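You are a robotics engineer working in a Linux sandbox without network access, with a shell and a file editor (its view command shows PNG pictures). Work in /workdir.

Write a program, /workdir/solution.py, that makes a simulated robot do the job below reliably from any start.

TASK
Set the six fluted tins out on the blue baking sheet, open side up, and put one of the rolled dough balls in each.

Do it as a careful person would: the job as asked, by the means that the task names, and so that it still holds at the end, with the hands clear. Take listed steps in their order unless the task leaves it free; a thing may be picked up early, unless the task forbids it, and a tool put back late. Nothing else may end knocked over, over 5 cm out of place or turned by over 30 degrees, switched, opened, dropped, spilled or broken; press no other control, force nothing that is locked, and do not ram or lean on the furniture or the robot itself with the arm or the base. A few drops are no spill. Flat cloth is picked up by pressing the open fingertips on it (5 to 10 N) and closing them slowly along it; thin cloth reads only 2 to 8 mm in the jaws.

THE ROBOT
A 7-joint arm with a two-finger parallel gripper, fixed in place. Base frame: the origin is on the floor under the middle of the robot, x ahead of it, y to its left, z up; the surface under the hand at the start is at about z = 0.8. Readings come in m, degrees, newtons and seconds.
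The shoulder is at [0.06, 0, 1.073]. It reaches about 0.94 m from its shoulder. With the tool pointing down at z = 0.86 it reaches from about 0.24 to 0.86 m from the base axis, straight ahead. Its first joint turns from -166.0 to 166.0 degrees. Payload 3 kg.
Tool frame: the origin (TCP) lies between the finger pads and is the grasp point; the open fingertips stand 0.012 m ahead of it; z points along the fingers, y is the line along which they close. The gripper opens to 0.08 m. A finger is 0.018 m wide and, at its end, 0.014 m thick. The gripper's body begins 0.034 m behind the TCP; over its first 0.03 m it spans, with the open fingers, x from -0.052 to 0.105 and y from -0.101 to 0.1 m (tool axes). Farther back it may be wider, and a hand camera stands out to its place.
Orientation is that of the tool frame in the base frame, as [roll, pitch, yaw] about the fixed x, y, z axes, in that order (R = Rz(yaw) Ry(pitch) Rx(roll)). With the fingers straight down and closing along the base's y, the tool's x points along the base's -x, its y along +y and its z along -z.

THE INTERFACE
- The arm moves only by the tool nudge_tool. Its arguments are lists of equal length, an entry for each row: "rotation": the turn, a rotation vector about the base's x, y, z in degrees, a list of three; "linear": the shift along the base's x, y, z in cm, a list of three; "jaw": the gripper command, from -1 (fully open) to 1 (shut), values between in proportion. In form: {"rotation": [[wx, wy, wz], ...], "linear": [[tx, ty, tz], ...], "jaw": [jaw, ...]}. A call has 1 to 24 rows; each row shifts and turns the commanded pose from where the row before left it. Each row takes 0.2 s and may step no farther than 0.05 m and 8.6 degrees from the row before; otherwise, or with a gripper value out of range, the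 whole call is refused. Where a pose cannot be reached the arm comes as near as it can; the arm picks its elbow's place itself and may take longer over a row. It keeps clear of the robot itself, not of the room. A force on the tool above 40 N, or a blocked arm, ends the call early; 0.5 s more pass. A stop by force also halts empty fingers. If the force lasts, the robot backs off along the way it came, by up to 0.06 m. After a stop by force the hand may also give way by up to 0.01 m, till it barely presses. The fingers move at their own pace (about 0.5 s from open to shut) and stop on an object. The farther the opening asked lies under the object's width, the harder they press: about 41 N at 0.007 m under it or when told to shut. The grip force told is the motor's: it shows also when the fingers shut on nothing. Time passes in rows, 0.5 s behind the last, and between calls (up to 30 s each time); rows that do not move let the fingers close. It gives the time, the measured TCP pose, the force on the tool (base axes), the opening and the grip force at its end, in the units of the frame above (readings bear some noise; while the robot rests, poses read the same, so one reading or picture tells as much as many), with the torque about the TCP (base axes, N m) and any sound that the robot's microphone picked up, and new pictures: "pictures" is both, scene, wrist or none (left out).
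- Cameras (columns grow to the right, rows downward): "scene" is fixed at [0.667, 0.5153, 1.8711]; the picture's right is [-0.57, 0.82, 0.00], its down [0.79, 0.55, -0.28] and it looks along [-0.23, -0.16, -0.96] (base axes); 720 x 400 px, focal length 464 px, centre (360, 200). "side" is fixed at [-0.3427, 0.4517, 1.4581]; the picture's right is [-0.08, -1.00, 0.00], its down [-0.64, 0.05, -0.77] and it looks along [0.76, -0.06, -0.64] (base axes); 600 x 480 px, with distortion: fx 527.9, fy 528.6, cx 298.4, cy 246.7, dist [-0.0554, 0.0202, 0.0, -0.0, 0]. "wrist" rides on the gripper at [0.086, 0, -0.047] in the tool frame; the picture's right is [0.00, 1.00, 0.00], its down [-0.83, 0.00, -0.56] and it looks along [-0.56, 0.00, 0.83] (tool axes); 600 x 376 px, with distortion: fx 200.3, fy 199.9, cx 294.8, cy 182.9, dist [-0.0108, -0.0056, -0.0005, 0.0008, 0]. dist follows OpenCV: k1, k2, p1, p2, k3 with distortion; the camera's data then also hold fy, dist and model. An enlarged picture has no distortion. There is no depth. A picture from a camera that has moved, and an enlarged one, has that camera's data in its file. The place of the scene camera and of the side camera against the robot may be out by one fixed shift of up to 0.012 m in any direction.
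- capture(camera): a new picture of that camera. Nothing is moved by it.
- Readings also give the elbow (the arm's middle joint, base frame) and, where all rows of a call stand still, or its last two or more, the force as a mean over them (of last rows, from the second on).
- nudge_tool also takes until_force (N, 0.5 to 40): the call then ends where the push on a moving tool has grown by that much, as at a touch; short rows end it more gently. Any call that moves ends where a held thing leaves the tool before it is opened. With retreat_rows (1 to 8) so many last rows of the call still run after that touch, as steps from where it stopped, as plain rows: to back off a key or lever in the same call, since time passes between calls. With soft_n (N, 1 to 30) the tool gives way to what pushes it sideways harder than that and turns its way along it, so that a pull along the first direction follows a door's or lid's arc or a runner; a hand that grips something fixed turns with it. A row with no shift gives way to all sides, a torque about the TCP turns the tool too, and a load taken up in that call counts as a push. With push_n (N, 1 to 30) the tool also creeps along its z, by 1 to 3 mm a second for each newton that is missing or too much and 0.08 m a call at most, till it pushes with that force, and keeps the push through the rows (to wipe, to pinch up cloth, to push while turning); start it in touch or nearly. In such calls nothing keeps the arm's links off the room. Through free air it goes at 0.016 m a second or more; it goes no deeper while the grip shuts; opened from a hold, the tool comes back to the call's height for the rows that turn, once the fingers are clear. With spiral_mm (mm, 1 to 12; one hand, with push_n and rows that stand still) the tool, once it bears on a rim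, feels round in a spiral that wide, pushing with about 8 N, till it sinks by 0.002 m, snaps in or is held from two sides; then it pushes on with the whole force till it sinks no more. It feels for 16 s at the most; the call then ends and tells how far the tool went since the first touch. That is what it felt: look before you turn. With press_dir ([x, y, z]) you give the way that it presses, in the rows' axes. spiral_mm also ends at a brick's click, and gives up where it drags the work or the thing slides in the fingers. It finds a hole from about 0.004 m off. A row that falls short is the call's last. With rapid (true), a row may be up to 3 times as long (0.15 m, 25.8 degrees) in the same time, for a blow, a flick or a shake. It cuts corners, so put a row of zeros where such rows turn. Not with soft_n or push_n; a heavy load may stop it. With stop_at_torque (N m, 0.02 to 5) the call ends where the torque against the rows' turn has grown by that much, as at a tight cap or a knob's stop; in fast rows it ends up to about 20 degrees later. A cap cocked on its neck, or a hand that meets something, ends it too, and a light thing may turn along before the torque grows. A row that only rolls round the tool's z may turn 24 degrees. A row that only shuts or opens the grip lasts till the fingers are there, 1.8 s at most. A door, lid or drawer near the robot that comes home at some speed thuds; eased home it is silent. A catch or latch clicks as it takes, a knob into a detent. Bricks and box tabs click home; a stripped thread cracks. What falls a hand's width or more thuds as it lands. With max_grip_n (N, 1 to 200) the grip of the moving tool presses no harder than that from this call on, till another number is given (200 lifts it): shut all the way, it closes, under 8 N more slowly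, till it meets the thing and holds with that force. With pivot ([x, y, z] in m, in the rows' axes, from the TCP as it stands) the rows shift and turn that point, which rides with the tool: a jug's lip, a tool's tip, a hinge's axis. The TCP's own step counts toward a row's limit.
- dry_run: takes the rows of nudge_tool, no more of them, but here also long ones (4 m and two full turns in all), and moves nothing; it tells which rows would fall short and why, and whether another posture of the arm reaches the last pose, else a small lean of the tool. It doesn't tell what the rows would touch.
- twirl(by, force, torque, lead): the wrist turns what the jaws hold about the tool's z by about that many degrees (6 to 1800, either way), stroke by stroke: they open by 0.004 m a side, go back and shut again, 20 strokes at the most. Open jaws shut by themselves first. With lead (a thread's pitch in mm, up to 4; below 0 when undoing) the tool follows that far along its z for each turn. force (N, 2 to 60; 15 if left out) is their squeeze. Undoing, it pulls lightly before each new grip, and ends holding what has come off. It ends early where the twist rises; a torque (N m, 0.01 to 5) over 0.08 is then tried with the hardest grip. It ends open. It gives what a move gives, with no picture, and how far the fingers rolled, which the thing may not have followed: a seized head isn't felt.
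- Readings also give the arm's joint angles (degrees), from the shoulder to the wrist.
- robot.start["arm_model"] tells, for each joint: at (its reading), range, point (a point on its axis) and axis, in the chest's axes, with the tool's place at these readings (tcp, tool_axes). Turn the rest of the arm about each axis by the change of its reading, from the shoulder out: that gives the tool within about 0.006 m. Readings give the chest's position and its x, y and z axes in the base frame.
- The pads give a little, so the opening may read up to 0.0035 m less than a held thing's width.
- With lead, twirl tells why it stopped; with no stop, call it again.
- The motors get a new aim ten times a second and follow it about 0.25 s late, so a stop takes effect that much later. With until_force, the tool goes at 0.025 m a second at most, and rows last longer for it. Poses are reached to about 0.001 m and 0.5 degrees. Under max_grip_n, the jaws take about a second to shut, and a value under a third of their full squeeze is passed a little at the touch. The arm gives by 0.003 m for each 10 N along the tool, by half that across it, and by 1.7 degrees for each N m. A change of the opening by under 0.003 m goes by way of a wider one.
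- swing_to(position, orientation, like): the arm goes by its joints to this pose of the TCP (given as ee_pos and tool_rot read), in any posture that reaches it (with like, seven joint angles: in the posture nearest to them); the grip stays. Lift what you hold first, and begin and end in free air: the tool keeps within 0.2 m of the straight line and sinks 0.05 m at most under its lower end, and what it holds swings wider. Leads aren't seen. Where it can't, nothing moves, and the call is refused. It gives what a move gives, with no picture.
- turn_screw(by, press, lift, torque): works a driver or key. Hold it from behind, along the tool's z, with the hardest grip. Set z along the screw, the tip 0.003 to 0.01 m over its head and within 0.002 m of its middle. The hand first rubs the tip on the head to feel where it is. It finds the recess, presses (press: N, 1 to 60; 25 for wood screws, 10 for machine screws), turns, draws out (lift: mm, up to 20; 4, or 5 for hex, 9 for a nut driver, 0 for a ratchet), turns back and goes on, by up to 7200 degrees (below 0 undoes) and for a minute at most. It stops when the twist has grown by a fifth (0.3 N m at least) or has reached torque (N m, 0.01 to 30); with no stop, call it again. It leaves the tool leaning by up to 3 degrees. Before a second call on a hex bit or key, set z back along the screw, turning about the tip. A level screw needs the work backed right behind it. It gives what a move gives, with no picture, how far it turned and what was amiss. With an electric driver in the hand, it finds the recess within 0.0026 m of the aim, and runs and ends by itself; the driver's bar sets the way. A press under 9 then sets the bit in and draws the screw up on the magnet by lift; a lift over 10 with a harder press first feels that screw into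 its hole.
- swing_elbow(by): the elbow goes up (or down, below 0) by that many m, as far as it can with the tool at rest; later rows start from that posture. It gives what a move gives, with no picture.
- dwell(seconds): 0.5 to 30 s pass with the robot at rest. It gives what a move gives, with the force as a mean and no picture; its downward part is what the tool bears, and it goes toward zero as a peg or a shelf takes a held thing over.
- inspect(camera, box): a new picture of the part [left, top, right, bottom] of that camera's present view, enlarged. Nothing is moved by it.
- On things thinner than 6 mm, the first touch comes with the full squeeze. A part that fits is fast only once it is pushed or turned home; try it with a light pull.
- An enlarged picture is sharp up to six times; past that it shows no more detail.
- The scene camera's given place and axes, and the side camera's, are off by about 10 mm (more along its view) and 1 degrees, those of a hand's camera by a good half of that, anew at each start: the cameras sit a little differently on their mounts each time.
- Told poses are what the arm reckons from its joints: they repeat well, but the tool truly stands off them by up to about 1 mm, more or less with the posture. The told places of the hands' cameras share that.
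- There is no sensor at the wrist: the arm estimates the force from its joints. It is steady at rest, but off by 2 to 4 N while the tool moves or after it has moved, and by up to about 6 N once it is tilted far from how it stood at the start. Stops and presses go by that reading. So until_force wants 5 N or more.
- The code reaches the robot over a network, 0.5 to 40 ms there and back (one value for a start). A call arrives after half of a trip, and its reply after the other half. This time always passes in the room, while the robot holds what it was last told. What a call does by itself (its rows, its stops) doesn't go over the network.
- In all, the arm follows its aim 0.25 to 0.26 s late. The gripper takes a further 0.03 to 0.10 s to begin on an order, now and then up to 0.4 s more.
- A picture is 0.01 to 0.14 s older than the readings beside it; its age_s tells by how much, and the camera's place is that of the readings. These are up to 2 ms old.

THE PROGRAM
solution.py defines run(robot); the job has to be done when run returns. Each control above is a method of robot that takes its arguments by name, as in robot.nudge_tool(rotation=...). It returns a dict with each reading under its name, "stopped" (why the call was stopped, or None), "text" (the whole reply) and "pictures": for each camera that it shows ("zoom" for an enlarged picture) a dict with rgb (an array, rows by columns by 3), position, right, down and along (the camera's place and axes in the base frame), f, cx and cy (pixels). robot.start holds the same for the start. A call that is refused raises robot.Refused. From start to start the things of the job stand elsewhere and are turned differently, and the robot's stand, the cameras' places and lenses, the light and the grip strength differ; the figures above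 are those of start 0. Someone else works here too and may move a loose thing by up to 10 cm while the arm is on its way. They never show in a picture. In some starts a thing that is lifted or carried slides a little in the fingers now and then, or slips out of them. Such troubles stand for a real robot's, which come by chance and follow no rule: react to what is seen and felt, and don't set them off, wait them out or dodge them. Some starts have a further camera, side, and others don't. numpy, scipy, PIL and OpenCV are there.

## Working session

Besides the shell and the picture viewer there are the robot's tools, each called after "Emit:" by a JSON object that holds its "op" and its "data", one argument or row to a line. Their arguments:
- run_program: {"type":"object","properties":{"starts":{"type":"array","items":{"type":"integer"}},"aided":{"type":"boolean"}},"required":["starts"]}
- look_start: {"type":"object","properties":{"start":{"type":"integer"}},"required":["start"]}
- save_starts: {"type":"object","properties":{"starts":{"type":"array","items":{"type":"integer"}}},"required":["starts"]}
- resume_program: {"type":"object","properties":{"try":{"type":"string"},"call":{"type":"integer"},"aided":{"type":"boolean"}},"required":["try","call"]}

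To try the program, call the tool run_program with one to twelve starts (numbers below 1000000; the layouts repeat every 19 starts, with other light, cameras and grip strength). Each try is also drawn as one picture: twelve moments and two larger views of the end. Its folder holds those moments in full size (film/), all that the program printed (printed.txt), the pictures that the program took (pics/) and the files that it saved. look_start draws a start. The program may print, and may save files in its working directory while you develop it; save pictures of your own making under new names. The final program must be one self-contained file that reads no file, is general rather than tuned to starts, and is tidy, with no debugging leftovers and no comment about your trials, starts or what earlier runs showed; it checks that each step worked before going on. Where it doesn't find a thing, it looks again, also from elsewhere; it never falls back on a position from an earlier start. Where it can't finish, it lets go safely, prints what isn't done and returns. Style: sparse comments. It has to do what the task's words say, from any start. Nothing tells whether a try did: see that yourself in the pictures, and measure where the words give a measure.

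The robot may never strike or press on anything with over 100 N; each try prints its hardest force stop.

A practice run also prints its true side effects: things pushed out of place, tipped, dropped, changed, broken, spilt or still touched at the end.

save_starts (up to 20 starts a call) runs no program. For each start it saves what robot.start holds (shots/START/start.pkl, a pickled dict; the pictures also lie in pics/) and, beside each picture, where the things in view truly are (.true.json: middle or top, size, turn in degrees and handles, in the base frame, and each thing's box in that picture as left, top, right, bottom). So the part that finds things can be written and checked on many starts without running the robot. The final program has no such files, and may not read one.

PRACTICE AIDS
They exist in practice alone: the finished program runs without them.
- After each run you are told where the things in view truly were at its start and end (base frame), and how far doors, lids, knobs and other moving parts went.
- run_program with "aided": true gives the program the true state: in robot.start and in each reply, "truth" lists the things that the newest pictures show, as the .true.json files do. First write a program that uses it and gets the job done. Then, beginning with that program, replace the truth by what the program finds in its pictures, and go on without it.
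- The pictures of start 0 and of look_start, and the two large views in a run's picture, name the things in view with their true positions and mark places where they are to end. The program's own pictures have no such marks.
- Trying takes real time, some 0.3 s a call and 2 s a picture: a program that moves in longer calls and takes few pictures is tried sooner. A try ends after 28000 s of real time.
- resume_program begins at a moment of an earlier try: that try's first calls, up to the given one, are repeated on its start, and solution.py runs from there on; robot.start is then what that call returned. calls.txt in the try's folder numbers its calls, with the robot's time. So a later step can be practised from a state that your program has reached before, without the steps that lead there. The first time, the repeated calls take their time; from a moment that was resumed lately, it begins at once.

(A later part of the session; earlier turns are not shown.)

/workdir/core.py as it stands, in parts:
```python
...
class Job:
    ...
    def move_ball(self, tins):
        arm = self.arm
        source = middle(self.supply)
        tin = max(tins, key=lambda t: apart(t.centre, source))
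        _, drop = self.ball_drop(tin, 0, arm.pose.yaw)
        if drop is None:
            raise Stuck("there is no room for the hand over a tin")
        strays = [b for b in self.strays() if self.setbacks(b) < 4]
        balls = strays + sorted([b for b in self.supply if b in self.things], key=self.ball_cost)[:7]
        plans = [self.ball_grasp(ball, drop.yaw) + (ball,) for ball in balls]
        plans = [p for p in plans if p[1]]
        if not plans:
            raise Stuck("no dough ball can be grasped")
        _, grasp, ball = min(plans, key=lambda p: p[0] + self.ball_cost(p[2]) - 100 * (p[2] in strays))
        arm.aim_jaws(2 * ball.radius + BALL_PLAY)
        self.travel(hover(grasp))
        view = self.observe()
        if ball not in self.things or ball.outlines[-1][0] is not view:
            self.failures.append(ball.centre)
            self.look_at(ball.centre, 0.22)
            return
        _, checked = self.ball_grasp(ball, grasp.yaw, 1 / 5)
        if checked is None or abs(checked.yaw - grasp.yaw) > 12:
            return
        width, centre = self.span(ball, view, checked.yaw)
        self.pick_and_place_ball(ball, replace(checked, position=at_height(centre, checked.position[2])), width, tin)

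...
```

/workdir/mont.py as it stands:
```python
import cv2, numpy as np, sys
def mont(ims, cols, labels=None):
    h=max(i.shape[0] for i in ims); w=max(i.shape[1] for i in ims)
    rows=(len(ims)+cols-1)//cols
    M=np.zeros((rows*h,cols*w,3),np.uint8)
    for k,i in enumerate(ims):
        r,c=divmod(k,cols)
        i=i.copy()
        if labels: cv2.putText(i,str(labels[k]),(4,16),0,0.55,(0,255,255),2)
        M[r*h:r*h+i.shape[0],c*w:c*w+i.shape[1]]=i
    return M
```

```bash
cd /workdir && python3 replay.py 010_start4 010_start9 010_start13 010_start12 >/dev/null; grep -v '^  #' runs/010_start4/log.txt | grep -v '      ball' | sed -n '1,40p' | cut -c1-170; echo; for s in 9 13 12; do echo == $s; awk '/^pick_and_place_ball/{p=1} p' runs/010_start$s/log.txt | grep -E "^pick|max_grip|gone|new|search|left the|look_at|^move_ball" | sed -E 's/F \[[^]]*\] j7=-?[0-9]+//; s/rows=1 \[[^]]*\]//; s/lean=[0-9]+ //g; s/\{.max_grip_n.: 200\}//; s/pick_and_place_ball//' | cut -c1-150 | awk '!/w=0.0[5-7].* ff=0.[012]/' ; done
```

```text
survey
   mount [0.0027, -0.0068, 0.0043, 0.0144, -0.0029, -0.0119] sheet [0.7201, 0.1808, 0.804] [0.1701, 0.1169]
      tin[0.5651, 0.467, 0.831] r=0.0317 lean=2 n=5
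      tin[0.6301, 0.5261, 0.8305] r=0.0317 lean=1 n=5
      tin[0.6935, 0.4567, 0.8305] r=0.0316 lean=2 n=5
      tin[0.5082, 0.3666, 0.8227] r=0.0317 lean=2 n=5
      tin[0.7589, 0.5162, 0.8302] r=0.0316 lean=2 n=3
      tin[0.6815, 0.608, 0.8293] r=0.0316 lean=4 n=2
move_tin [6]
observe
pick_and_place_tin tin[0.565, 0.4672, 0.8306] r=0.0318 lean=2 n=6 pose[0.565, 0.4672, 0.8266] yaw=-12 rel=-55 tilt=0 L=0.601 [0.6395, 0.4901, 0.829]
observe
     new tin[0.683, 0.0747, 0.8256] r=0.0317 lean=3 n=1
move_tin [5]
observe
pick_and_place_tin tin[0.6302, 0.5261, 0.8306] r=0.0316 lean=1 n=6 pose[0.6302, 0.5261, 0.8266] yaw=-52 rel=-95 tilt=0 L=0.689 [0.6544, 0.4947, 0.8286]
observe
     new tin[0.7554, 0.147, 0.825] r=0.0317 lean=4 n=1
move_tin [4]
observe
pick_and_place_tin tin[0.6935, 0.4568, 0.8306] r=0.0316 lean=2 n=6 pose[0.6935, 0.4568, 0.8266] yaw=-14 rel=-50 tilt=0 L=0.694 [0.6604, 0.4868, 0.8284]
observe
     new tin[0.6153, 0.1403, 0.8265] r=0.0317 lean=2 n=1
move_tin [3]
observe
look_at [0.5082, 0.3667, 0.8226] 0.2200
observe
move_tin [3]
observe
look_at [0.5082, 0.3667, 0.8226] 0.2200
observe
move_tin [3]
observe
look_at [0.5082, 0.3666, 0.8225] 0.2200
observe
move_tin [3]
observe
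look_at [0.5082, 0.3666, 0.8225] 0.2200
observe
move_tin [3]

== 9
 ball[0.4941, 0.4997, 0.8169] r=0.0281 n=6 pose[0.4941, 0.5002, 0.816] yaw=-1 rel=-50 tilt=0 L=0.576 0.0538 tin[0.8123, 0.1957, 0.8257] r=0.0314 n=3
  #74 t=148.8  w=0.0406 ff=1.6    
search [3] 
look_at [0.4938, 0.5005, 0.8838]
     new ball[0.4905, 0.502, 0.8173] r=0.0276 n=1
move_ball [6]
 ball[0.4974, 0.5002, 0.8172] r=0.0254 n=1 pose[0.4975, 0.5017, 0.816] yaw=-1 rel=-50 tilt=0 L=0.580 0.0451 tin[0.8123, 0.1957, 0.8257] r=0.0314 n=3
  #82 t=159.9  w=0.0312 ff=2.8    
  #83 t=160.6 rows=4 [0.4977, 0.5011, 0.8167] w=0.0320 ff=1.6  {'pictures': 'wrist'} stopped in row 1: the held thing left the tool; the commanded pos
search [3] 
look_at [0.812, 0.1964, 0.8914]
look_at [0.6547, 0.3483, 0.8543]
look_at [0.4974, 0.5002, 0.8172]
move_ball [6]
 ball[0.4351, 0.5507, 0.8172] r=0.0289 n=6 pose[0.4351, 0.5509, 0.816] yaw=6 rel=-50 tilt=0 L=0.580 0.0546 tin[0.8127, 0.1954, 0.8255] r=0.0315 n=6
  #94 t=184.8  w=0.0412 ff=1.6    
move_ball [5]
 ball[0.3786, 0.5102, 0.8141] r=0.0247 n=6 pose[0.3784, 0.51, 0.816] yaw=-47 rel=-105 tilt=0 L=0.515 0.0460 tin[0.6699, 0.054, 0.8263] r=0.0314 n=6
  #104 t=202.1  w=0.0324 ff=1.3    
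move_ball [4]
 ball[0.2918, 0.5519, 0.8158] r=0.0274 n=5 pose[0.2917, 0.552, 0.816] yaw=87 rel=20 tilt=0 L=0.513 0.0540 tin[0.7415, 0.1241, 0.8261] r=0.0316 n=6
  #114 t=220.8  w=0.0406 ff=1.4    
move_ball [3]
 ball[0.3592, 0.5925, 0.816] r=0.0272 n=6 pose[0.3593, 0.5927, 0.816] yaw=-42 rel=-105 tilt=0 L=0.578 0.0519 tin[0.7555, 0.2537, 0.826] r=0.0316 n=6
  #124 t=240.2  w=0.0372 ff=1.8    
     new ball[0.3573, 0.5958, 0.8173] r=0.0242 n=1
search [3] 
move_ball [3]
 ball[0.3559, 0.597, 0.8172] r=0.0231 n=2 pose[0.3555, 0.5966, 0.816] yaw=-41 rel=-105 tilt=0 L=0.580 0.0417 tin[0.7555, 0.2537, 0.826] r=0.0316 n=6
  #131 t=249.6  w=0.0284 ff=2.3    
  #133 t=252.1 rows=12 [0.4029, 0.5574, 0.8848] w=0.0278 ff=1.2  {'pictures': 'wrist'} stopped in row 3: the held thing left the tool; the commanded p
move_ball [2]
 ball[0.3563, 0.6584, 0.8155] r=0.0260 n=6 pose[0.3564, 0.659, 0.816] yaw=-19 rel=-85 tilt=0 L=0.636 0.0507 tin[0.603, 0.1196, 0.8261] r=0.0315 n=6
  #142 t=269.8  w=0.0356 ff=1.5    
  #143 t=270.6  w=0.0336 ff=1.5    
move_ball [1]
 ball[0.2669, 0.4824, 0.8163] r=0.0262 n=6 pose[0.2669, 0.4822, 0.816] yaw=7 rel=-60 tilt=0 L=0.439 0.0512 tin[0.6749, 0.1917, 0.8261] r=0.0316 n=6
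  #153 t=291.1  w=0.0378 ff=1.9    
     new ball[0.7154, 0.3026, 0.8173] r=0.0315 n=1
look_at [0.7075, 0.1565, 0.804] 0.3600 
  #161 t=304.2  w=0.0800 ff=0.0    
== 13
 ball[0.5273, 0.5346, 0.8165] r=0.0287 n=5 pose[0.5273, 0.5351, 0.816] yaw=-1 rel=-50 tilt=0 L=0.624 0.0536 tin[0.7073, 0.0969, 0.8265] r=0.0314 n=4
  #83 t=161.3  w=0.0399 ff=1.9    
move_ball [5]
 ball[0.4677, 0.5851, 0.817] r=0.0293 n=5 pose[0.4677, 0.585, 0.816] yaw=175 rel=120 tilt=0 L=0.627 0.0558 tin[0.8443, 0.2462, 0.8256] r=0.0316 n=4
  #94 t=182.1  w=0.0422 ff=1.9    
move_ball [4]
 ball[0.4119, 0.5443, 0.8145] r=0.0251 n=4 pose[0.4117, 0.5441, 0.816] yaw=-48 rel=-105 tilt=0 L=0.562 0.0462 tin[0.7766, 0.1704, 0.8264] r=0.0314 n=6
  #105 t=203.0  w=0.0324 ff=1.6    
move_ball [3]
 ball[0.3251, 0.5858, 0.8167] r=0.0279 n=4 pose[0.3246, 0.5859, 0.816] yaw=86 rel=20 tilt=0 L=0.557 0.0540 tin[0.6366, 0.1608, 0.826] r=0.0317 n=2
  #115 t=222.0  w=0.0392 ff=1.1    
     new ball[0.3237, 0.5855, 0.8173] r=0.0266 n=1
search [3] 
move_ball [3]
 ball[0.3239, 0.585, 0.8173] r=0.0263 n=2 pose[0.3238, 0.585, 0.816] yaw=86 rel=20 tilt=0 L=0.556 0.0467 tin[0.6366, 0.1608, 0.826] r=0.0317 n=2
  #122 t=231.5  w=0.0330 ff=1.9    
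  #123 t=232.5 rows=4 [0.3237, 0.5854, 0.8389] w=0.0327 ff=0.8  {'pictures': 'wrist'} stopped in row 3: the held thing left the tool; the commanded po
move_ball [2]
 ball[0.3915, 0.6269, 0.816] r=0.0278 n=6 pose[0.3915, 0.6268, 0.816] yaw=137 rel=75 tilt=0 L=0.623 0.0538 tin[0.7741, 0.31, 0.8272] r=0.0317 n=1
  #132 t=248.7  w=0.0401 ff=1.4    
move_ball [1]
 ball[0.3887, 0.6922, 0.8145] r=0.0267 n=4 pose[0.3886, 0.6924, 0.816] yaw=200 rel=135 tilt=0 L=0.680 0.0512 tin[0.7053, 0.2354, 0.8259] r=0.0316 n=4
  #142 t=266.6  w=0.0353 ff=1.4    
  #143 t=268.1  w=0.0333 ff=1.5    
search [3] 
look_at [0.3891, 0.6929, 0.8843]
look_at [0.3889, 0.6925, 0.8494]
look_at [0.3887, 0.6922, 0.8145]
move_ball [1]
 ball[0.3002, 0.5167, 0.8164] r=0.0265 n=6 pose[0.3004, 0.5164, 0.816] yaw=205 rel=140 tilt=0 L=0.484 0.0516 tin[0.7053, 0.2354, 0.8259] r=0.0316 n=4
  #153 t=282.0  w=0.0360 ff=2.2    
  #154 t=282.7  w=0.0335 ff=1.5    
search [3] 
look_at [0.3007, 0.5159, 0.884]
look_at [0.3005, 0.5163, 0.8502]
look_at [0.3002, 0.5167, 0.8164]
move_ball [1]
     new ball[0.3903, 0.6927, 0.8174] r=0.0266 n=1
 ball[0.3249, 0.6645, 0.8173] r=0.0292 n=6 pose[0.3249, 0.6645, 0.816] yaw=158 rel=90 tilt=0 L=0.629 0.0552 tin[0.7053, 0.2354, 0.8259] r=0.0316 n=4
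  #164 t=296.6  w=0.0400 ff=2.4    
  #165 t=298.0  w=0.0367 ff=2.4    
  #166 t=298.8  w=0.0347 ff=2.4    
     new ball[0.305, 0.5189, 0.8173] r=0.0238 n=1
search [3] 
move_ball [1]
     new ball[0.3405, 0.6543, 0.8172] r=0.0214 n=1
look_at [0.3903, 0.6927, 0.8174] 0.2200
move_ball [1]
 ball[0.3396, 0.6544, 0.8171] r=0.0216 n=2 pose[0.3395, 0.654, 0.816] yaw=177 rel=110 tilt=0 L=0.625 0.0404 tin[0.7053, 0.2354, 0.8259] r=0.0316 n=4
  #175 t=314.9  w=0.0265 ff=3.0    
  #176 t=316.0 rows=4 [0.3397, 0.6548, 0.8398] w=0.0295 ff=0.2  {'pictures': 'wrist'} stopped in row 3: the held thing left the tool; the commanded po
search [3] 
move_ball [1]
look_at [0.305, 0.5189, 0.8173] 0.2200
move_ball [1]
look_at [0.3917, 0.691, 0.8174] 0.2200
     new ball[0.3165, 0.6549, 0.8173] r=0.0240 n=1
move_ball [1]
look_at [0.305, 0.5189, 0.8173] 0.2200
move_ball [1]
look_at [0.3165, 0.6549, 0.8173] 0.2200
move_ball [1]
look_at [0.3916, 0.6912, 0.8176] 0.2200
move_ball [1]
 ball[0.3053, 0.5184, 0.8152] r=0.0237 n=4 pose[0.3051, 0.5187, 0.816] yaw=210 rel=145 tilt=0 L=0.488 0.0396 tin[0.7054, 0.2354, 0.826] r=0.0317 n=6
  #195 t=353.4  w=0.0290 ff=0.0   stopped in row 1: the held thing left the tool; the commanded pose is now the measured one 
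  #196 t=354.1  w=0.0240 ff=2.4    
search [3] 
move_ball [1]
 ball[0.3072, 0.6578, 0.8172] r=0.0209 n=1 pose[0.3072, 0.6577, 0.816] yaw=179 rel=110 tilt=0 L=0.616 0.0386 tin[0.7054, 0.2354, 0.826] r=0.0317 n=6
  #203 t=365.8  w=0.0271 ff=0.1   stopped in row 1: the held thing left the tool; the commanded pose is now the measured one 
  #204 t=367.1  w=0.0271 ff=0.0    
  #205 t=368.5  w=0.0248 ff=1.3    
     new ball[0.3076, 0.5257, 0.8173] r=0.0216 n=1
search [3] 
move_ball [1]
 ball[0.2374, 0.5453, 0.8151] r=0.0264 n=6 pose[0.2374, 0.5452, 0.816] yaw=167 rel=95 tilt=0 L=0.488 0.0511 tin[0.7054, 0.2354, 0.826] r=0.0317 n=6
  #212 t=378.1  w=0.0371 ff=1.3    
look_at [0.7409, 0.2036, 0.804] 0.3600 
== 12
 ball[0.6014, 0.0063, 0.8175] r=0.0279 n=6 pose[0.6015, 0.0063, 0.816] yaw=-44 rel=-45 tilt=0 L=0.456 0.0529 tin[0.6104, -0.4353, 0.8238] r=0.0316 n=1
  #71 t=139.2  w=0.0380 ff=2.2    
     new ball[0.5978, 0.0067, 0.8173] r=0.0253 n=1
search [3] 
move_ball [6]
 ball[0.5956, 0.0094, 0.8172] r=0.0231 n=2 pose[0.5955, 0.0094, 0.816] yaw=-49 rel=-50 tilt=0 L=0.450 0.0435 tin[0.6104, -0.4353, 0.8238] r=0.0316 n=1
  #78 t=148.6  w=0.0300 ff=3.3    
  #80 t=150.7 rows=10 [0.5956, 0.0082, 0.8841] w=0.0296 ff=2.0  {'pictures': 'wrist'} stopped in row 1: the held thing left the tool; the commanded po
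     new ball[0.6076, -0.4699, 0.8173] r=0.0257 n=1
move_ball [5]
 ball[0.5955, 0.0843, 0.8173] r=0.0284 n=6 pose[0.5954, 0.0841, 0.816] yaw=-41 rel=-50 tilt=0 L=0.456 0.0534 tin[0.4092, -0.4365, 0.8256] r=0.0315 n=2
  #89 t=166.1  w=0.0402 ff=2.2    
move_ball [4]
 ball[0.5272, 0.0946, 0.8146] r=0.0247 n=5 pose[0.5271, 0.0946, 0.816] yaw=-94 rel=-105 tilt=0 L=0.391 0.0460 tin[0.5085, -0.4356, 0.826] r=0.0315 n=6
  #99 t=184.1  w=0.0324 ff=1.6    
move_ball [3]
 ball[0.4948, 0.1854, 0.8161] r=0.0273 n=5 pose[0.4944, 0.1859, 0.816] yaw=43 rel=20 tilt=0 L=0.387 0.0537 tin[0.6127, -0.339, 0.8256] r=0.0318 n=5
  #109 t=201.9  w=0.0386 ff=1.6    
  #110 t=202.8  w=0.0362 ff=1.6    
move_ball [2]
 ball[0.5709, 0.1665, 0.8173] r=0.0269 n=6 pose[0.5709, 0.1665, 0.816] yaw=93 rel=75 tilt=0 L=0.452 0.0541 tin[0.4084, -0.3408, 0.8259] r=0.0317 n=5
  #120 t=220.8  w=0.0404 ff=0.9    
move_ball [1]
 ball[0.6148, 0.2151, 0.8158] r=0.0259 n=5 pose[0.6149, 0.2153, 0.816] yaw=151 rel=130 tilt=0 L=0.509 0.0508 tin[0.5083, -0.3389, 0.8259] r=0.0319 n=6
  #130 t=241.4  w=0.0356 ff=2.0    
  #131 t=242.1  w=0.0334 ff=1.5    
look_at [0.5088, -0.3875, 0.804] 0.3600 
```

View /workdir/tmp/a.png

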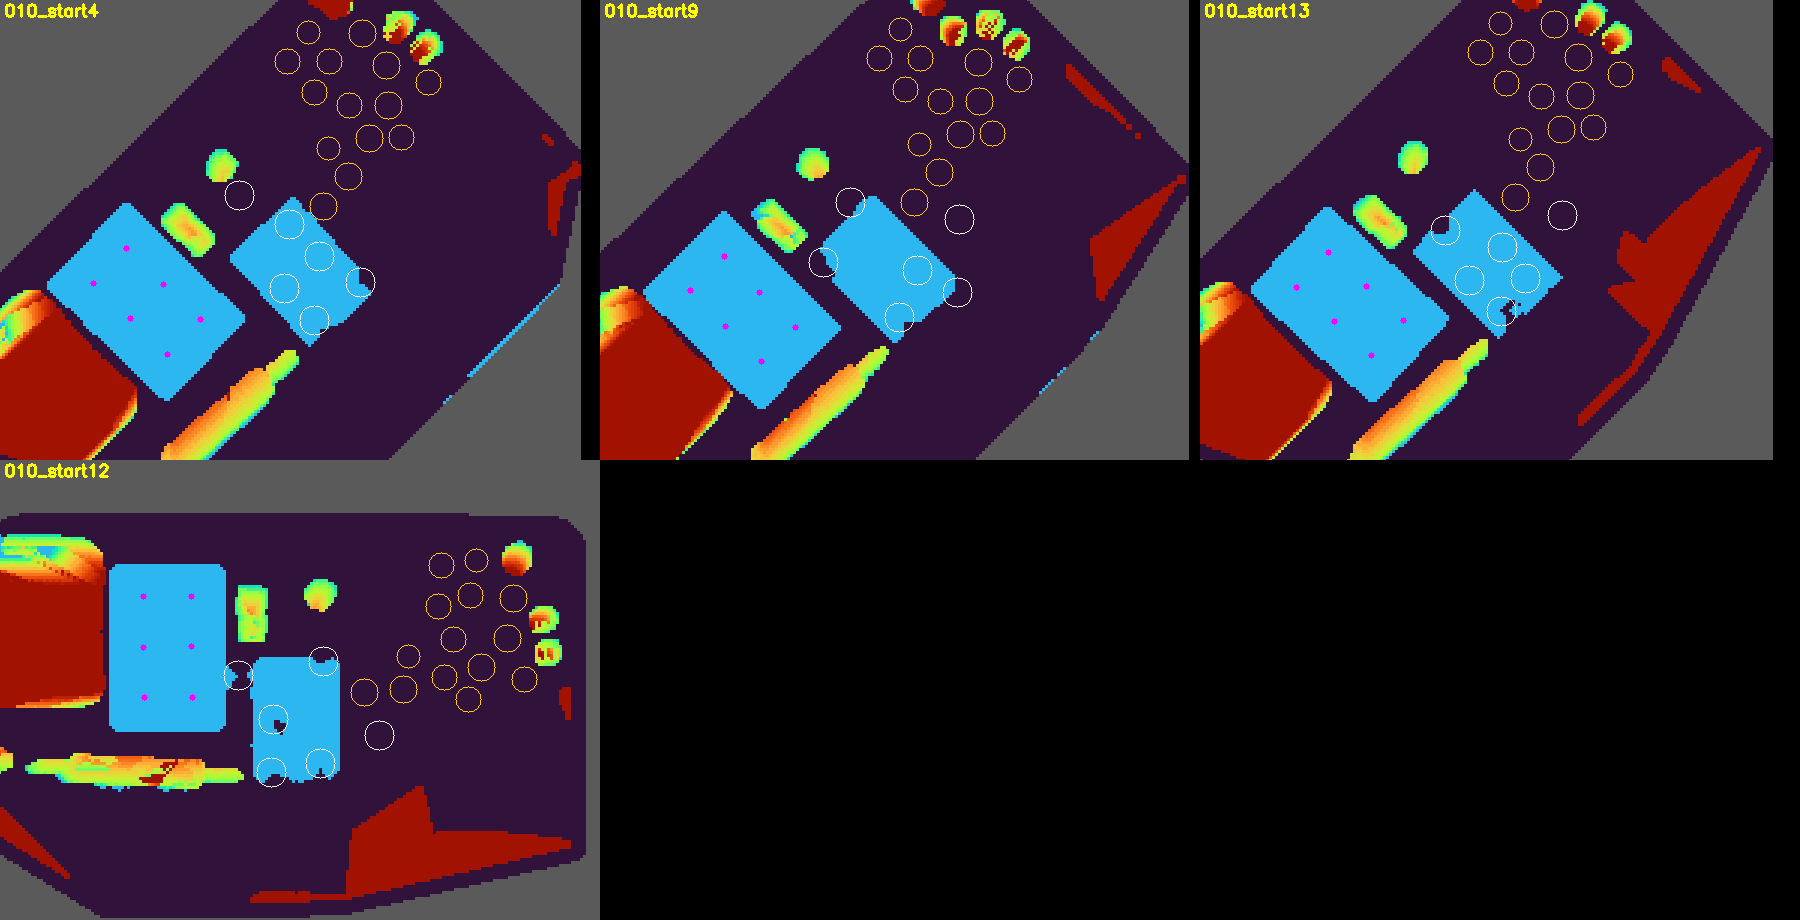

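```bash
cd /workdir && cat > sh2.py <<'E'
import pickle,sys,cv2,numpy as np
from mont import mont
# sh2.py cols scale crop run:ids run:ids
cols=int(sys.argv[1]); sc=float(sys.argv[2]); crop=[int(x) for x in sys.argv[3].split(',')]
ims=[];lab=[]
for a in sys.argv[4:]:
    run,spec=a.split(':'); rec=pickle.load(open(f'runs/{run}/rec.pkl','rb'))
    for q in spec.split(','):
        lo,hi=(q.split('-')*2)[:2]
        for k in range(int(lo),min(int(hi)+1,len(rec))):
            p=(rec[k][2].get('pictures') or {}).get('wrist')
            if p: ims.append(cv2.resize(p['rgb'][crop[1]:crop[3],crop[0]:crop[2],::-1],None,fx=sc,fy=sc,interpolation=cv2.INTER_CUBIC)); lab.append(f"{run.split('start')[1]}#{k}")
cv2.imwrite('tmp/a.png',mont(ims,cols,lab))
E
python3 sh2.py 8 0.9 170,100,420,340 010_start4:38-39 010_start9:71-91,150-161 010_start13:112-116,139-144,150-155 010_start12:68-72; grep -E -A3 "#(74|153) " runs/010_start9/log.txt | cut -c1-140;  grep -E -A2 "#(115|143|154) " runs/010_start13/log.txt | cut -c1-140; grep -E -A1 "#(71) " runs/010_start12/log.txt | cut -c1-140
```

```text
  #74 t=148.8 rows=1 [0.4937, 0.4994, 0.8162] w=0.0406 ff=1.6 F [-0.3, 2.1, 1.7] j7=47 {'max_grip_n': 200}  
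  #75 t=150.6 rows=4 [0.4938, 0.5005, 0.8838] w=0.0402 ff=0.0 F [-0.8, 0.9, -2.4] j7=47 {'pictures': 'wrist'}  
  #76 t=151.5 rows=1 [0.4937, 0.5005, 0.8837] w=0.0662 ff=0.1 F [-0.9, 1.3, -2.6] j7=47 {'max_grip_n': 200}  
  #77 t=152.5 rows=2 [0.4941, 0.5002, 0.9104] w=0.0662 ff=0.1 F [-0.6, -0.1, -0.4] j7=48 {'pictures': 'wrist'}  
--
  #153 t=291.1 rows=1 [0.2673, 0.4826, 0.8162] w=0.0378 ff=1.9 F [-0.2, 1.6, 3.0] j7=61 {'max_grip_n': 200}  
  #154 t=292.4 rows=4 [0.2665, 0.4819, 0.8843] w=0.0376 ff=0.9 F [0.0, 0.5, -0.6] j7=61 {'pictures': 'wrist'}  
  #155 t=296.0 rows=14 [0.6746, 0.1911, 0.8916] w=0.0376 ff=0.8 F [-1.6, 0.8, 1.5] j7=3 {'pictures': 'wrist'}  
observe
  #115 t=222.0 rows=1 [0.3239, 0.5859, 0.8163] w=0.0392 ff=1.1 F [-1.1, 1.3, -0.5] j7=-27 {'max_grip_n': 200}  
  #116 t=223.3 rows=4 [0.3246, 0.5854, 0.8836] w=0.0401 ff=0.1 F [-2.2, 2.4, -0.9] j7=-28 {'pictures': 'wrist'}  
  #117 t=224.3 rows=1 [0.3247, 0.5856, 0.8838] w=0.0662 ff=0.1 F [-1.9, 2.4, -0.7] j7=-27 {'max_grip_n': 200}  
--
  #143 t=268.1 rows=1 [0.3882, 0.6929, 0.8152] w=0.0333 ff=1.5 F [-1.6, 1.5, 0.4] j7=-134 {'max_grip_n': 200}  
  #144 t=269.9 rows=4 [0.3891, 0.6929, 0.8843] w=0.0338 ff=0.1 F [0.0, 0.9, 0.3] j7=-134 {'pictures': 'wrist'}  
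  #145 t=270.9 rows=1 [0.389, 0.6929, 0.8843] w=0.0628 ff=0.0 F [0.2, 0.9, 0.4] j7=-134 {'max_grip_n': 200}  
--
  #154 t=282.7 rows=1 [0.3002, 0.5169, 0.8162] w=0.0335 ff=1.5 F [-1.7, 0.3, 1.3] j7=-138 {'max_grip_n': 200}  
  #155 t=284.6 rows=4 [0.3007, 0.5159, 0.884] w=0.0341 ff=0.1 F [-1.2, 0.9, 0.3] j7=-138 {'pictures': 'wrist'}  
  #156 t=285.5 rows=1 [0.3006, 0.516, 0.884] w=0.0631 ff=0.0 F [-1.1, 1.1, 0.4] j7=-138 {'max_grip_n': 200}  
  #71 t=139.2 rows=1 [0.6015, 0.0061, 0.8161] w=0.0380 ff=2.2 F [-0.8, 2.1, 2.3] j7=36 {'max_grip_n': 200}  
  #72 t=140.5 rows=4 [0.6013, 0.0064, 0.8837] w=0.0390 ff=0.2 F [-0.4, -0.1, 0.5] j7=39 {'pictures': 'wrist'}  
```

View /workdir/tmp/a.png

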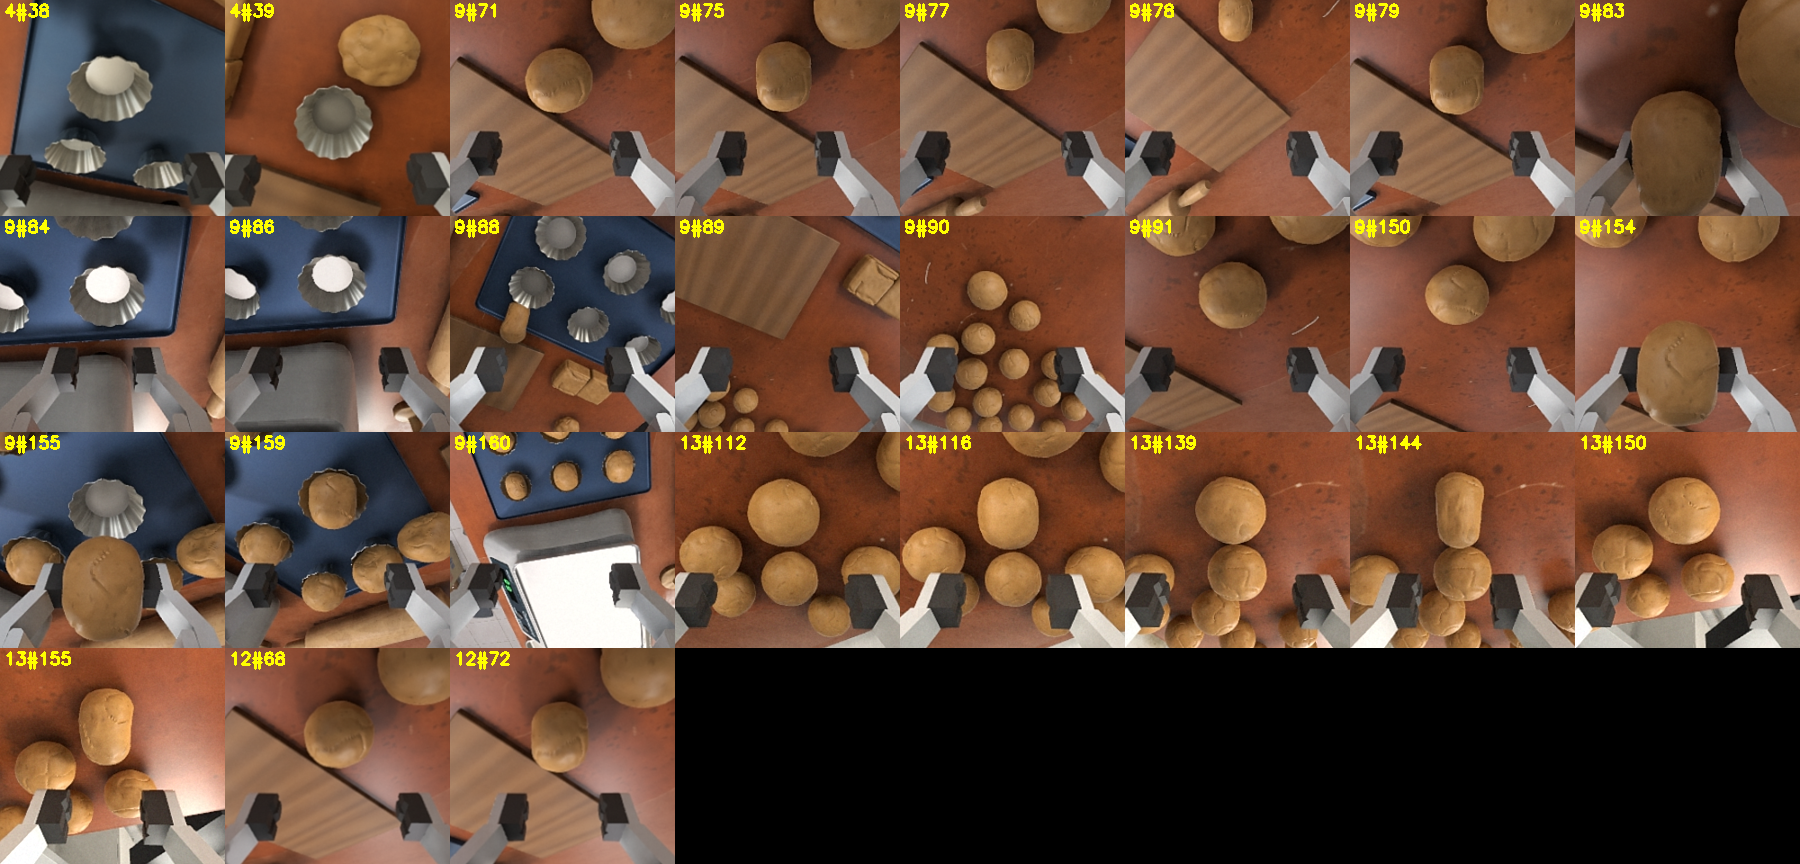

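```bash
cd /workdir && cat > sq.py <<'E'
import pickle,sys,numpy as np
for run in sys.argv[1:]:
    rec=pickle.load(open(f'runs/{run}/rec.pkl','rb')); print(run)
    for k in range(1,len(rec)-1):
        n,a,r=rec[k]
        if n=='nudge_tool' and a.get('max_grip_n')==200 and r['ee_pos'][2]<0.821 and a['jaw'][0]>-0.3:
            tg=(1-a['jaw'][0])*40; p=rec[k-1][2]; nx=rec[k+1]
            lift=len(nx[1]['jaw'])>1
            print(f"  #{k} dur {r['t']-p['t']:.1f} from {p['width']*1000:.1f} target {tg:.1f} w-t {r['width']*1000-tg:+.1f} ff {r['finger_force']:.1f}"+(f" | lift dur {nx[2]['t']-r['t']:.1f} w-t {nx[2]['width']*1000-tg:+.1f} ff {nx[2]['finger_force']:.1f}" if lift else ''), 'STOP' if r['stopped'] else '')
E
python3 sq.py 009_start0 010_start9 010_start13 010_start12; sed -n '1,80p' runs/007_start8/solution.py | head -70
```

```text
009_start0
  #73 dur 1.6 from 64.0 target 39.7 w-t -0.1 ff 1.1 | lift dur 1.4 w-t -0.3 ff 0.8 
  #83 dur 1.0 from 65.5 target 40.7 w-t +0.2 ff 1.9 | lift dur 1.3 w-t -0.1 ff 1.5 
  #93 dur 0.9 from 57.6 target 32.9 w-t +0.1 ff 1.8 | lift dur 1.3 w-t -0.0 ff 0.7 
  #103 dur 1.7 from 62.8 target 39.7 w-t +0.2 ff 0.4 | lift dur 2.1 w-t +0.1 ff 0.1 
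  #113 dur 1.7 from 62.8 target 39.4 w-t -2.0 ff 2.0 | lift dur 1.8 w-t -0.1 ff 0.2 
  #120 dur 1.4 from 61.3 target 30.7 w-t +0.0 ff 1.9 | lift dur 1.3 w-t -0.1 ff 1.5 STOP
  #130 dur 0.9 from 60.4 target 37.5 w-t +0.4 ff 1.6 | lift dur 1.3 w-t +0.1 ff 0.9 
010_start9
  #74 dur 1.0 from 64.0 target 39.8 w-t +0.8 ff 1.6 | lift dur 1.8 w-t +0.4 ff 0.0 
  #82 dur 1.0 from 63.2 target 31.1 w-t +0.1 ff 2.8 | lift dur 0.7 w-t +0.9 ff 1.6 
  #94 dur 1.4 from 66.2 target 40.6 w-t +0.6 ff 1.6 | lift dur 1.3 w-t +0.2 ff 1.0 
  #104 dur 0.9 from 57.6 target 32.0 w-t +0.4 ff 1.3 | lift dur 1.3 w-t +0.0 ff 0.8 
  #114 dur 0.9 from 63.0 target 40.0 w-t +0.6 ff 1.4 | lift dur 1.3 w-t +0.4 ff 0.8 
  #124 dur 1.7 from 63.2 target 37.9 w-t -0.7 ff 1.8 | lift dur 1.3 w-t +0.3 ff 0.1 
  #131 dur 1.3 from 56.2 target 27.7 w-t +0.7 ff 2.3 | lift dur 1.3 w-t +0.3 ff 1.1 
  #142 dur 1.6 from 60.8 target 36.7 w-t -1.1 ff 1.5 
  #143 dur 0.8 from 35.6 target 33.5 w-t +0.1 ff 1.5 | lift dur 1.3 w-t -0.3 ff 0.4 
  #153 dur 0.9 from 60.0 target 37.2 w-t +0.6 ff 1.9 | lift dur 1.3 w-t +0.4 ff 0.9 
010_start13
  #83 dur 0.9 from 66.3 target 39.6 w-t +0.3 ff 1.9 | lift dur 1.4 w-t +0.1 ff 1.2 
  #94 dur 1.0 from 66.5 target 41.8 w-t +0.4 ff 1.9 | lift dur 1.3 w-t +0.1 ff 0.8 
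  #105 dur 0.9 from 58.8 target 32.2 w-t +0.2 ff 1.6 | lift dur 1.3 w-t +0.0 ff 0.5 
  #115 dur 1.6 from 64.1 target 40.0 w-t -0.8 ff 1.1 | lift dur 1.3 w-t +0.1 ff 0.1 
  #122 dur 1.0 from 61.2 target 32.7 w-t +0.3 ff 1.9 | lift dur 1.0 w-t +0.0 ff 0.8 
  #132 dur 0.9 from 63.6 target 39.8 w-t +0.3 ff 1.4 | lift dur 1.4 w-t +0.1 ff 0.7 
  #142 dur 1.4 from 61.8 target 37.2 w-t -1.9 ff 1.4 
  #143 dur 1.5 from 35.3 target 34.0 w-t -0.7 ff 1.5 | lift dur 1.8 w-t -0.2 ff 0.1 
  #153 dur 1.7 from 60.6 target 37.6 w-t -1.6 ff 2.2 
  #154 dur 0.7 from 36.0 target 34.4 w-t -0.9 ff 1.5 | lift dur 1.9 w-t -0.3 ff 0.1 
  #164 dur 0.9 from 67.1 target 41.2 w-t -1.2 ff 2.4 
  #165 dur 1.4 from 40.0 target 38.0 w-t -1.3 ff 2.4 
  #166 dur 0.8 from 36.7 target 34.8 w-t -0.1 ff 2.4 | lift dur 1.8 w-t -0.3 ff 0.1 
  #175 dur 1.1 from 51.3 target 26.4 w-t +0.1 ff 3.0 | lift dur 1.1 w-t +3.1 ff 0.2 
  #195 dur 1.3 from 56.1 target 25.6 w-t +3.4 ff 0.0 STOP
  #196 dur 0.7 from 29.0 target 25.6 w-t -1.6 ff 2.4 | lift dur 1.8 w-t +0.3 ff 0.1 
  #203 dur 1.2 from 51.9 target 24.6 w-t +2.5 ff 0.1 STOP
  #204 dur 1.3 from 27.1 target 24.6 w-t +2.5 ff 0.0 
  #205 dur 1.4 from 27.1 target 24.6 w-t +0.2 ff 1.3 | lift dur 1.5 w-t +0.0 ff 0.6 
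  #212 dur 1.0 from 60.6 target 37.1 w-t +0.0 ff 1.3 | lift dur 1.3 w-t -0.2 ff 1.2 
010_start12
  #71 dur 0.9 from 64.2 target 38.9 w-t -0.9 ff 2.2 | lift dur 1.3 w-t +0.1 ff 0.2 
  #78 dur 0.9 from 59.0 target 29.5 w-t +0.5 ff 3.3 | lift dur 1.3 w-t +0.1 ff 1.2 
  #89 dur 0.9 from 64.4 target 39.4 w-t +0.8 ff 2.2 | lift dur 1.3 w-t +0.4 ff 0.8 
  #99 dur 0.9 from 57.8 target 32.0 w-t +0.4 ff 1.6 | lift dur 1.3 w-t -0.0 ff 0.1 
  #109 dur 0.9 from 62.0 target 39.7 w-t -1.1 ff 1.6 
  #110 dur 0.9 from 38.6 target 36.5 w-t -0.3 ff 1.6 | lift dur 1.4 w-t -0.5 ff 0.9 
  #120 dur 1.0 from 62.0 target 40.1 w-t +0.3 ff 0.9 | lift dur 1.3 w-t +0.1 ff 0.9 
  #130 dur 0.9 from 60.2 target 36.8 w-t -1.2 ff 2.0 
  #131 dur 0.7 from 35.6 target 33.6 w-t -0.2 ff 1.5 | lift dur 1.3 w-t +0.2 ff 0.7 
import numpy as np, cv2, pickle
from scipy.spatial.transform import Rotation as Rot
def pose(r):
    return np.array(r['ee_pos']), Rot.from_euler('xyz', r['tool_rot'], degrees=True).as_matrix()
def down(yaw, tilt=0):
    # yaw: direction (deg) in which the camera looks
    return Rot.from_euler('z', yaw, degrees=True).as_matrix() @ Rot.from_euler('y', -tilt, degrees=True).as_matrix() @ np.diag([-1.,1,-1])
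def rows(p0,R0,p1,R1,step=0.045,ang=8):
    d=np.array(p1)-p0; w=Rot.from_matrix(R1@R0.T).as_rotvec(degrees=True)
    n=int(max(1,np.ceil(np.linalg.norm(d)/step),np.ceil(np.linalg.norm(w)/ang)))
    return [list(w/n)]*n,[list(d*100/n)]*n
class A:
    def __init__(s,robot): s.r=robot; s.last=robot.start; s.jaw=-1
    def go(s,p,R,step=0.045,**k):
        p0,R0=pose(s.last); w,l=rows(p0,R0,p,R,step)
        while w:
            s.last=s.r.nudge_tool(rotation=w[:24],linear=l[:24],jaw=[s.jaw]*len(w[:24]),**k); w=w[24:]; l=l[24:]
        return s.last
    def grip(s,j,n=1,**k):
        s.jaw=j
        s.last=s.r.nudge_tool(rotation=[[0,0,0]]*n,linear=[[0,0,0]]*n,jaw=[j]*n,**k); return s.last
def near(r,p):
    for t in r['truth']:
        if np.hypot(t['centre'][0]-p[0],t['centre'][1]-p[1])<0.035 and 'ball' in t['name']:
            return t
def jaw(w): return 1-w/0.04
def run(robot):
    a=A(robot)
    B=[(t['centre'][:2],t) for t in robot.start['truth'] if 'ball' in t['name']]
    off=np.array([t['centre'][:2] for t in robot.start['truth'] if 'sheet' in t['name']][0])-[0.672,0.191]
    extra=[list(np.array(e)+off) for e in [[0.231,0.514],[0.167,0.461],[0.109,0.503],[0.166,0.545],[0.254,0.586],[0.046,0.56],[0.109,0.613],[0.1,0.684]]]
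    allb=[b[0] for b in B]+extra
    def best(p):
        az=np.degrees(np.arctan2(p[1],p[0]-0.06))
        def cl(y):
            u=np.array([-np.sin(np.radians(y)),np.cos(np.radians(y))])
            return min(np.linalg.norm(np.array(p)+s*0.04*u-q) for s in (1,-1) for q in allb if q!=p)
        return max(range(int(az)-85,int(az)+85,5),key=cl)
    def rel(r,p):
        t=near(r,p)
        return '%s dz=%s f=%s %s'%(r['width'],None if t is None else round(1000*(t['centre'][2]-r['ee_pos'][2]),1),r['finger_force'],'STOP' if r['stopped'] else '')
    def ball(p,t,d,sq,mode):
        h=0.816
        print('=====',p,'d',round(d,4),'target',round(d-sq,4),mode)
        y=best(p); R=down(y)
        a.jaw=jaw(d+0.010)
        a.go([*p,0.89],down((y+a.yaw)/2),pictures='none',max_grip_n={'A':200,'B':2,'C':200,'D':5}[mode]); a.yaw=y
        a.go([*p,0.89],R,pictures='wrist')
        a.go([*p,h],R,step=0.02,pictures='none')
        if mode=='C': print(' pre',rel(a.grip(jaw(d-sq+0.004),pictures='none'),p))
        print(' grip',rel(a.grip(jaw(d-sq),pictures='none'),p))
        print(' 2',rel(robot.dwell(seconds=0.5),p))
        print(' lift',rel(a.go([*p,0.86],R,step=0.01,pictures='none'),p))
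        q=np.array(p)+[0.05,-0.15]
        a.go([*p,0.875],R,pictures='none')
        a.go([*q,0.875],R,pictures='none')
        print(' back',rel(a.go([*p,0.875],R,pictures='none'),p))
        print(' wait',rel(robot.dwell(seconds=6),p))
        a.go([*p,h+0.008],R,step=0.02,pictures='none')
        a.grip(jaw(d+0.010),pictures='none')
        a.go([*p,0.89],R,pictures='none')
    a.yaw=0
    a.go(np.array(robot.start['ee_pos'])*[1,1,0]+[0,0,1.05],down(0),pictures='none')
    for F in (200,2,5):
      for k in range(4):
        a.grip(jaw(0.064),pictures='none',max_grip_n=F); t0=a.last['t']
        w=[a.grip(jaw(0.044),pictures='none')['width']]; t1=a.last['t']
        w+=[robot.dwell(seconds=0.5)['width'] for _ in range(2)]
        print('air',F,round(t1-t0,1),w)
    B.sort(key=lambda b:b[0][1])
```

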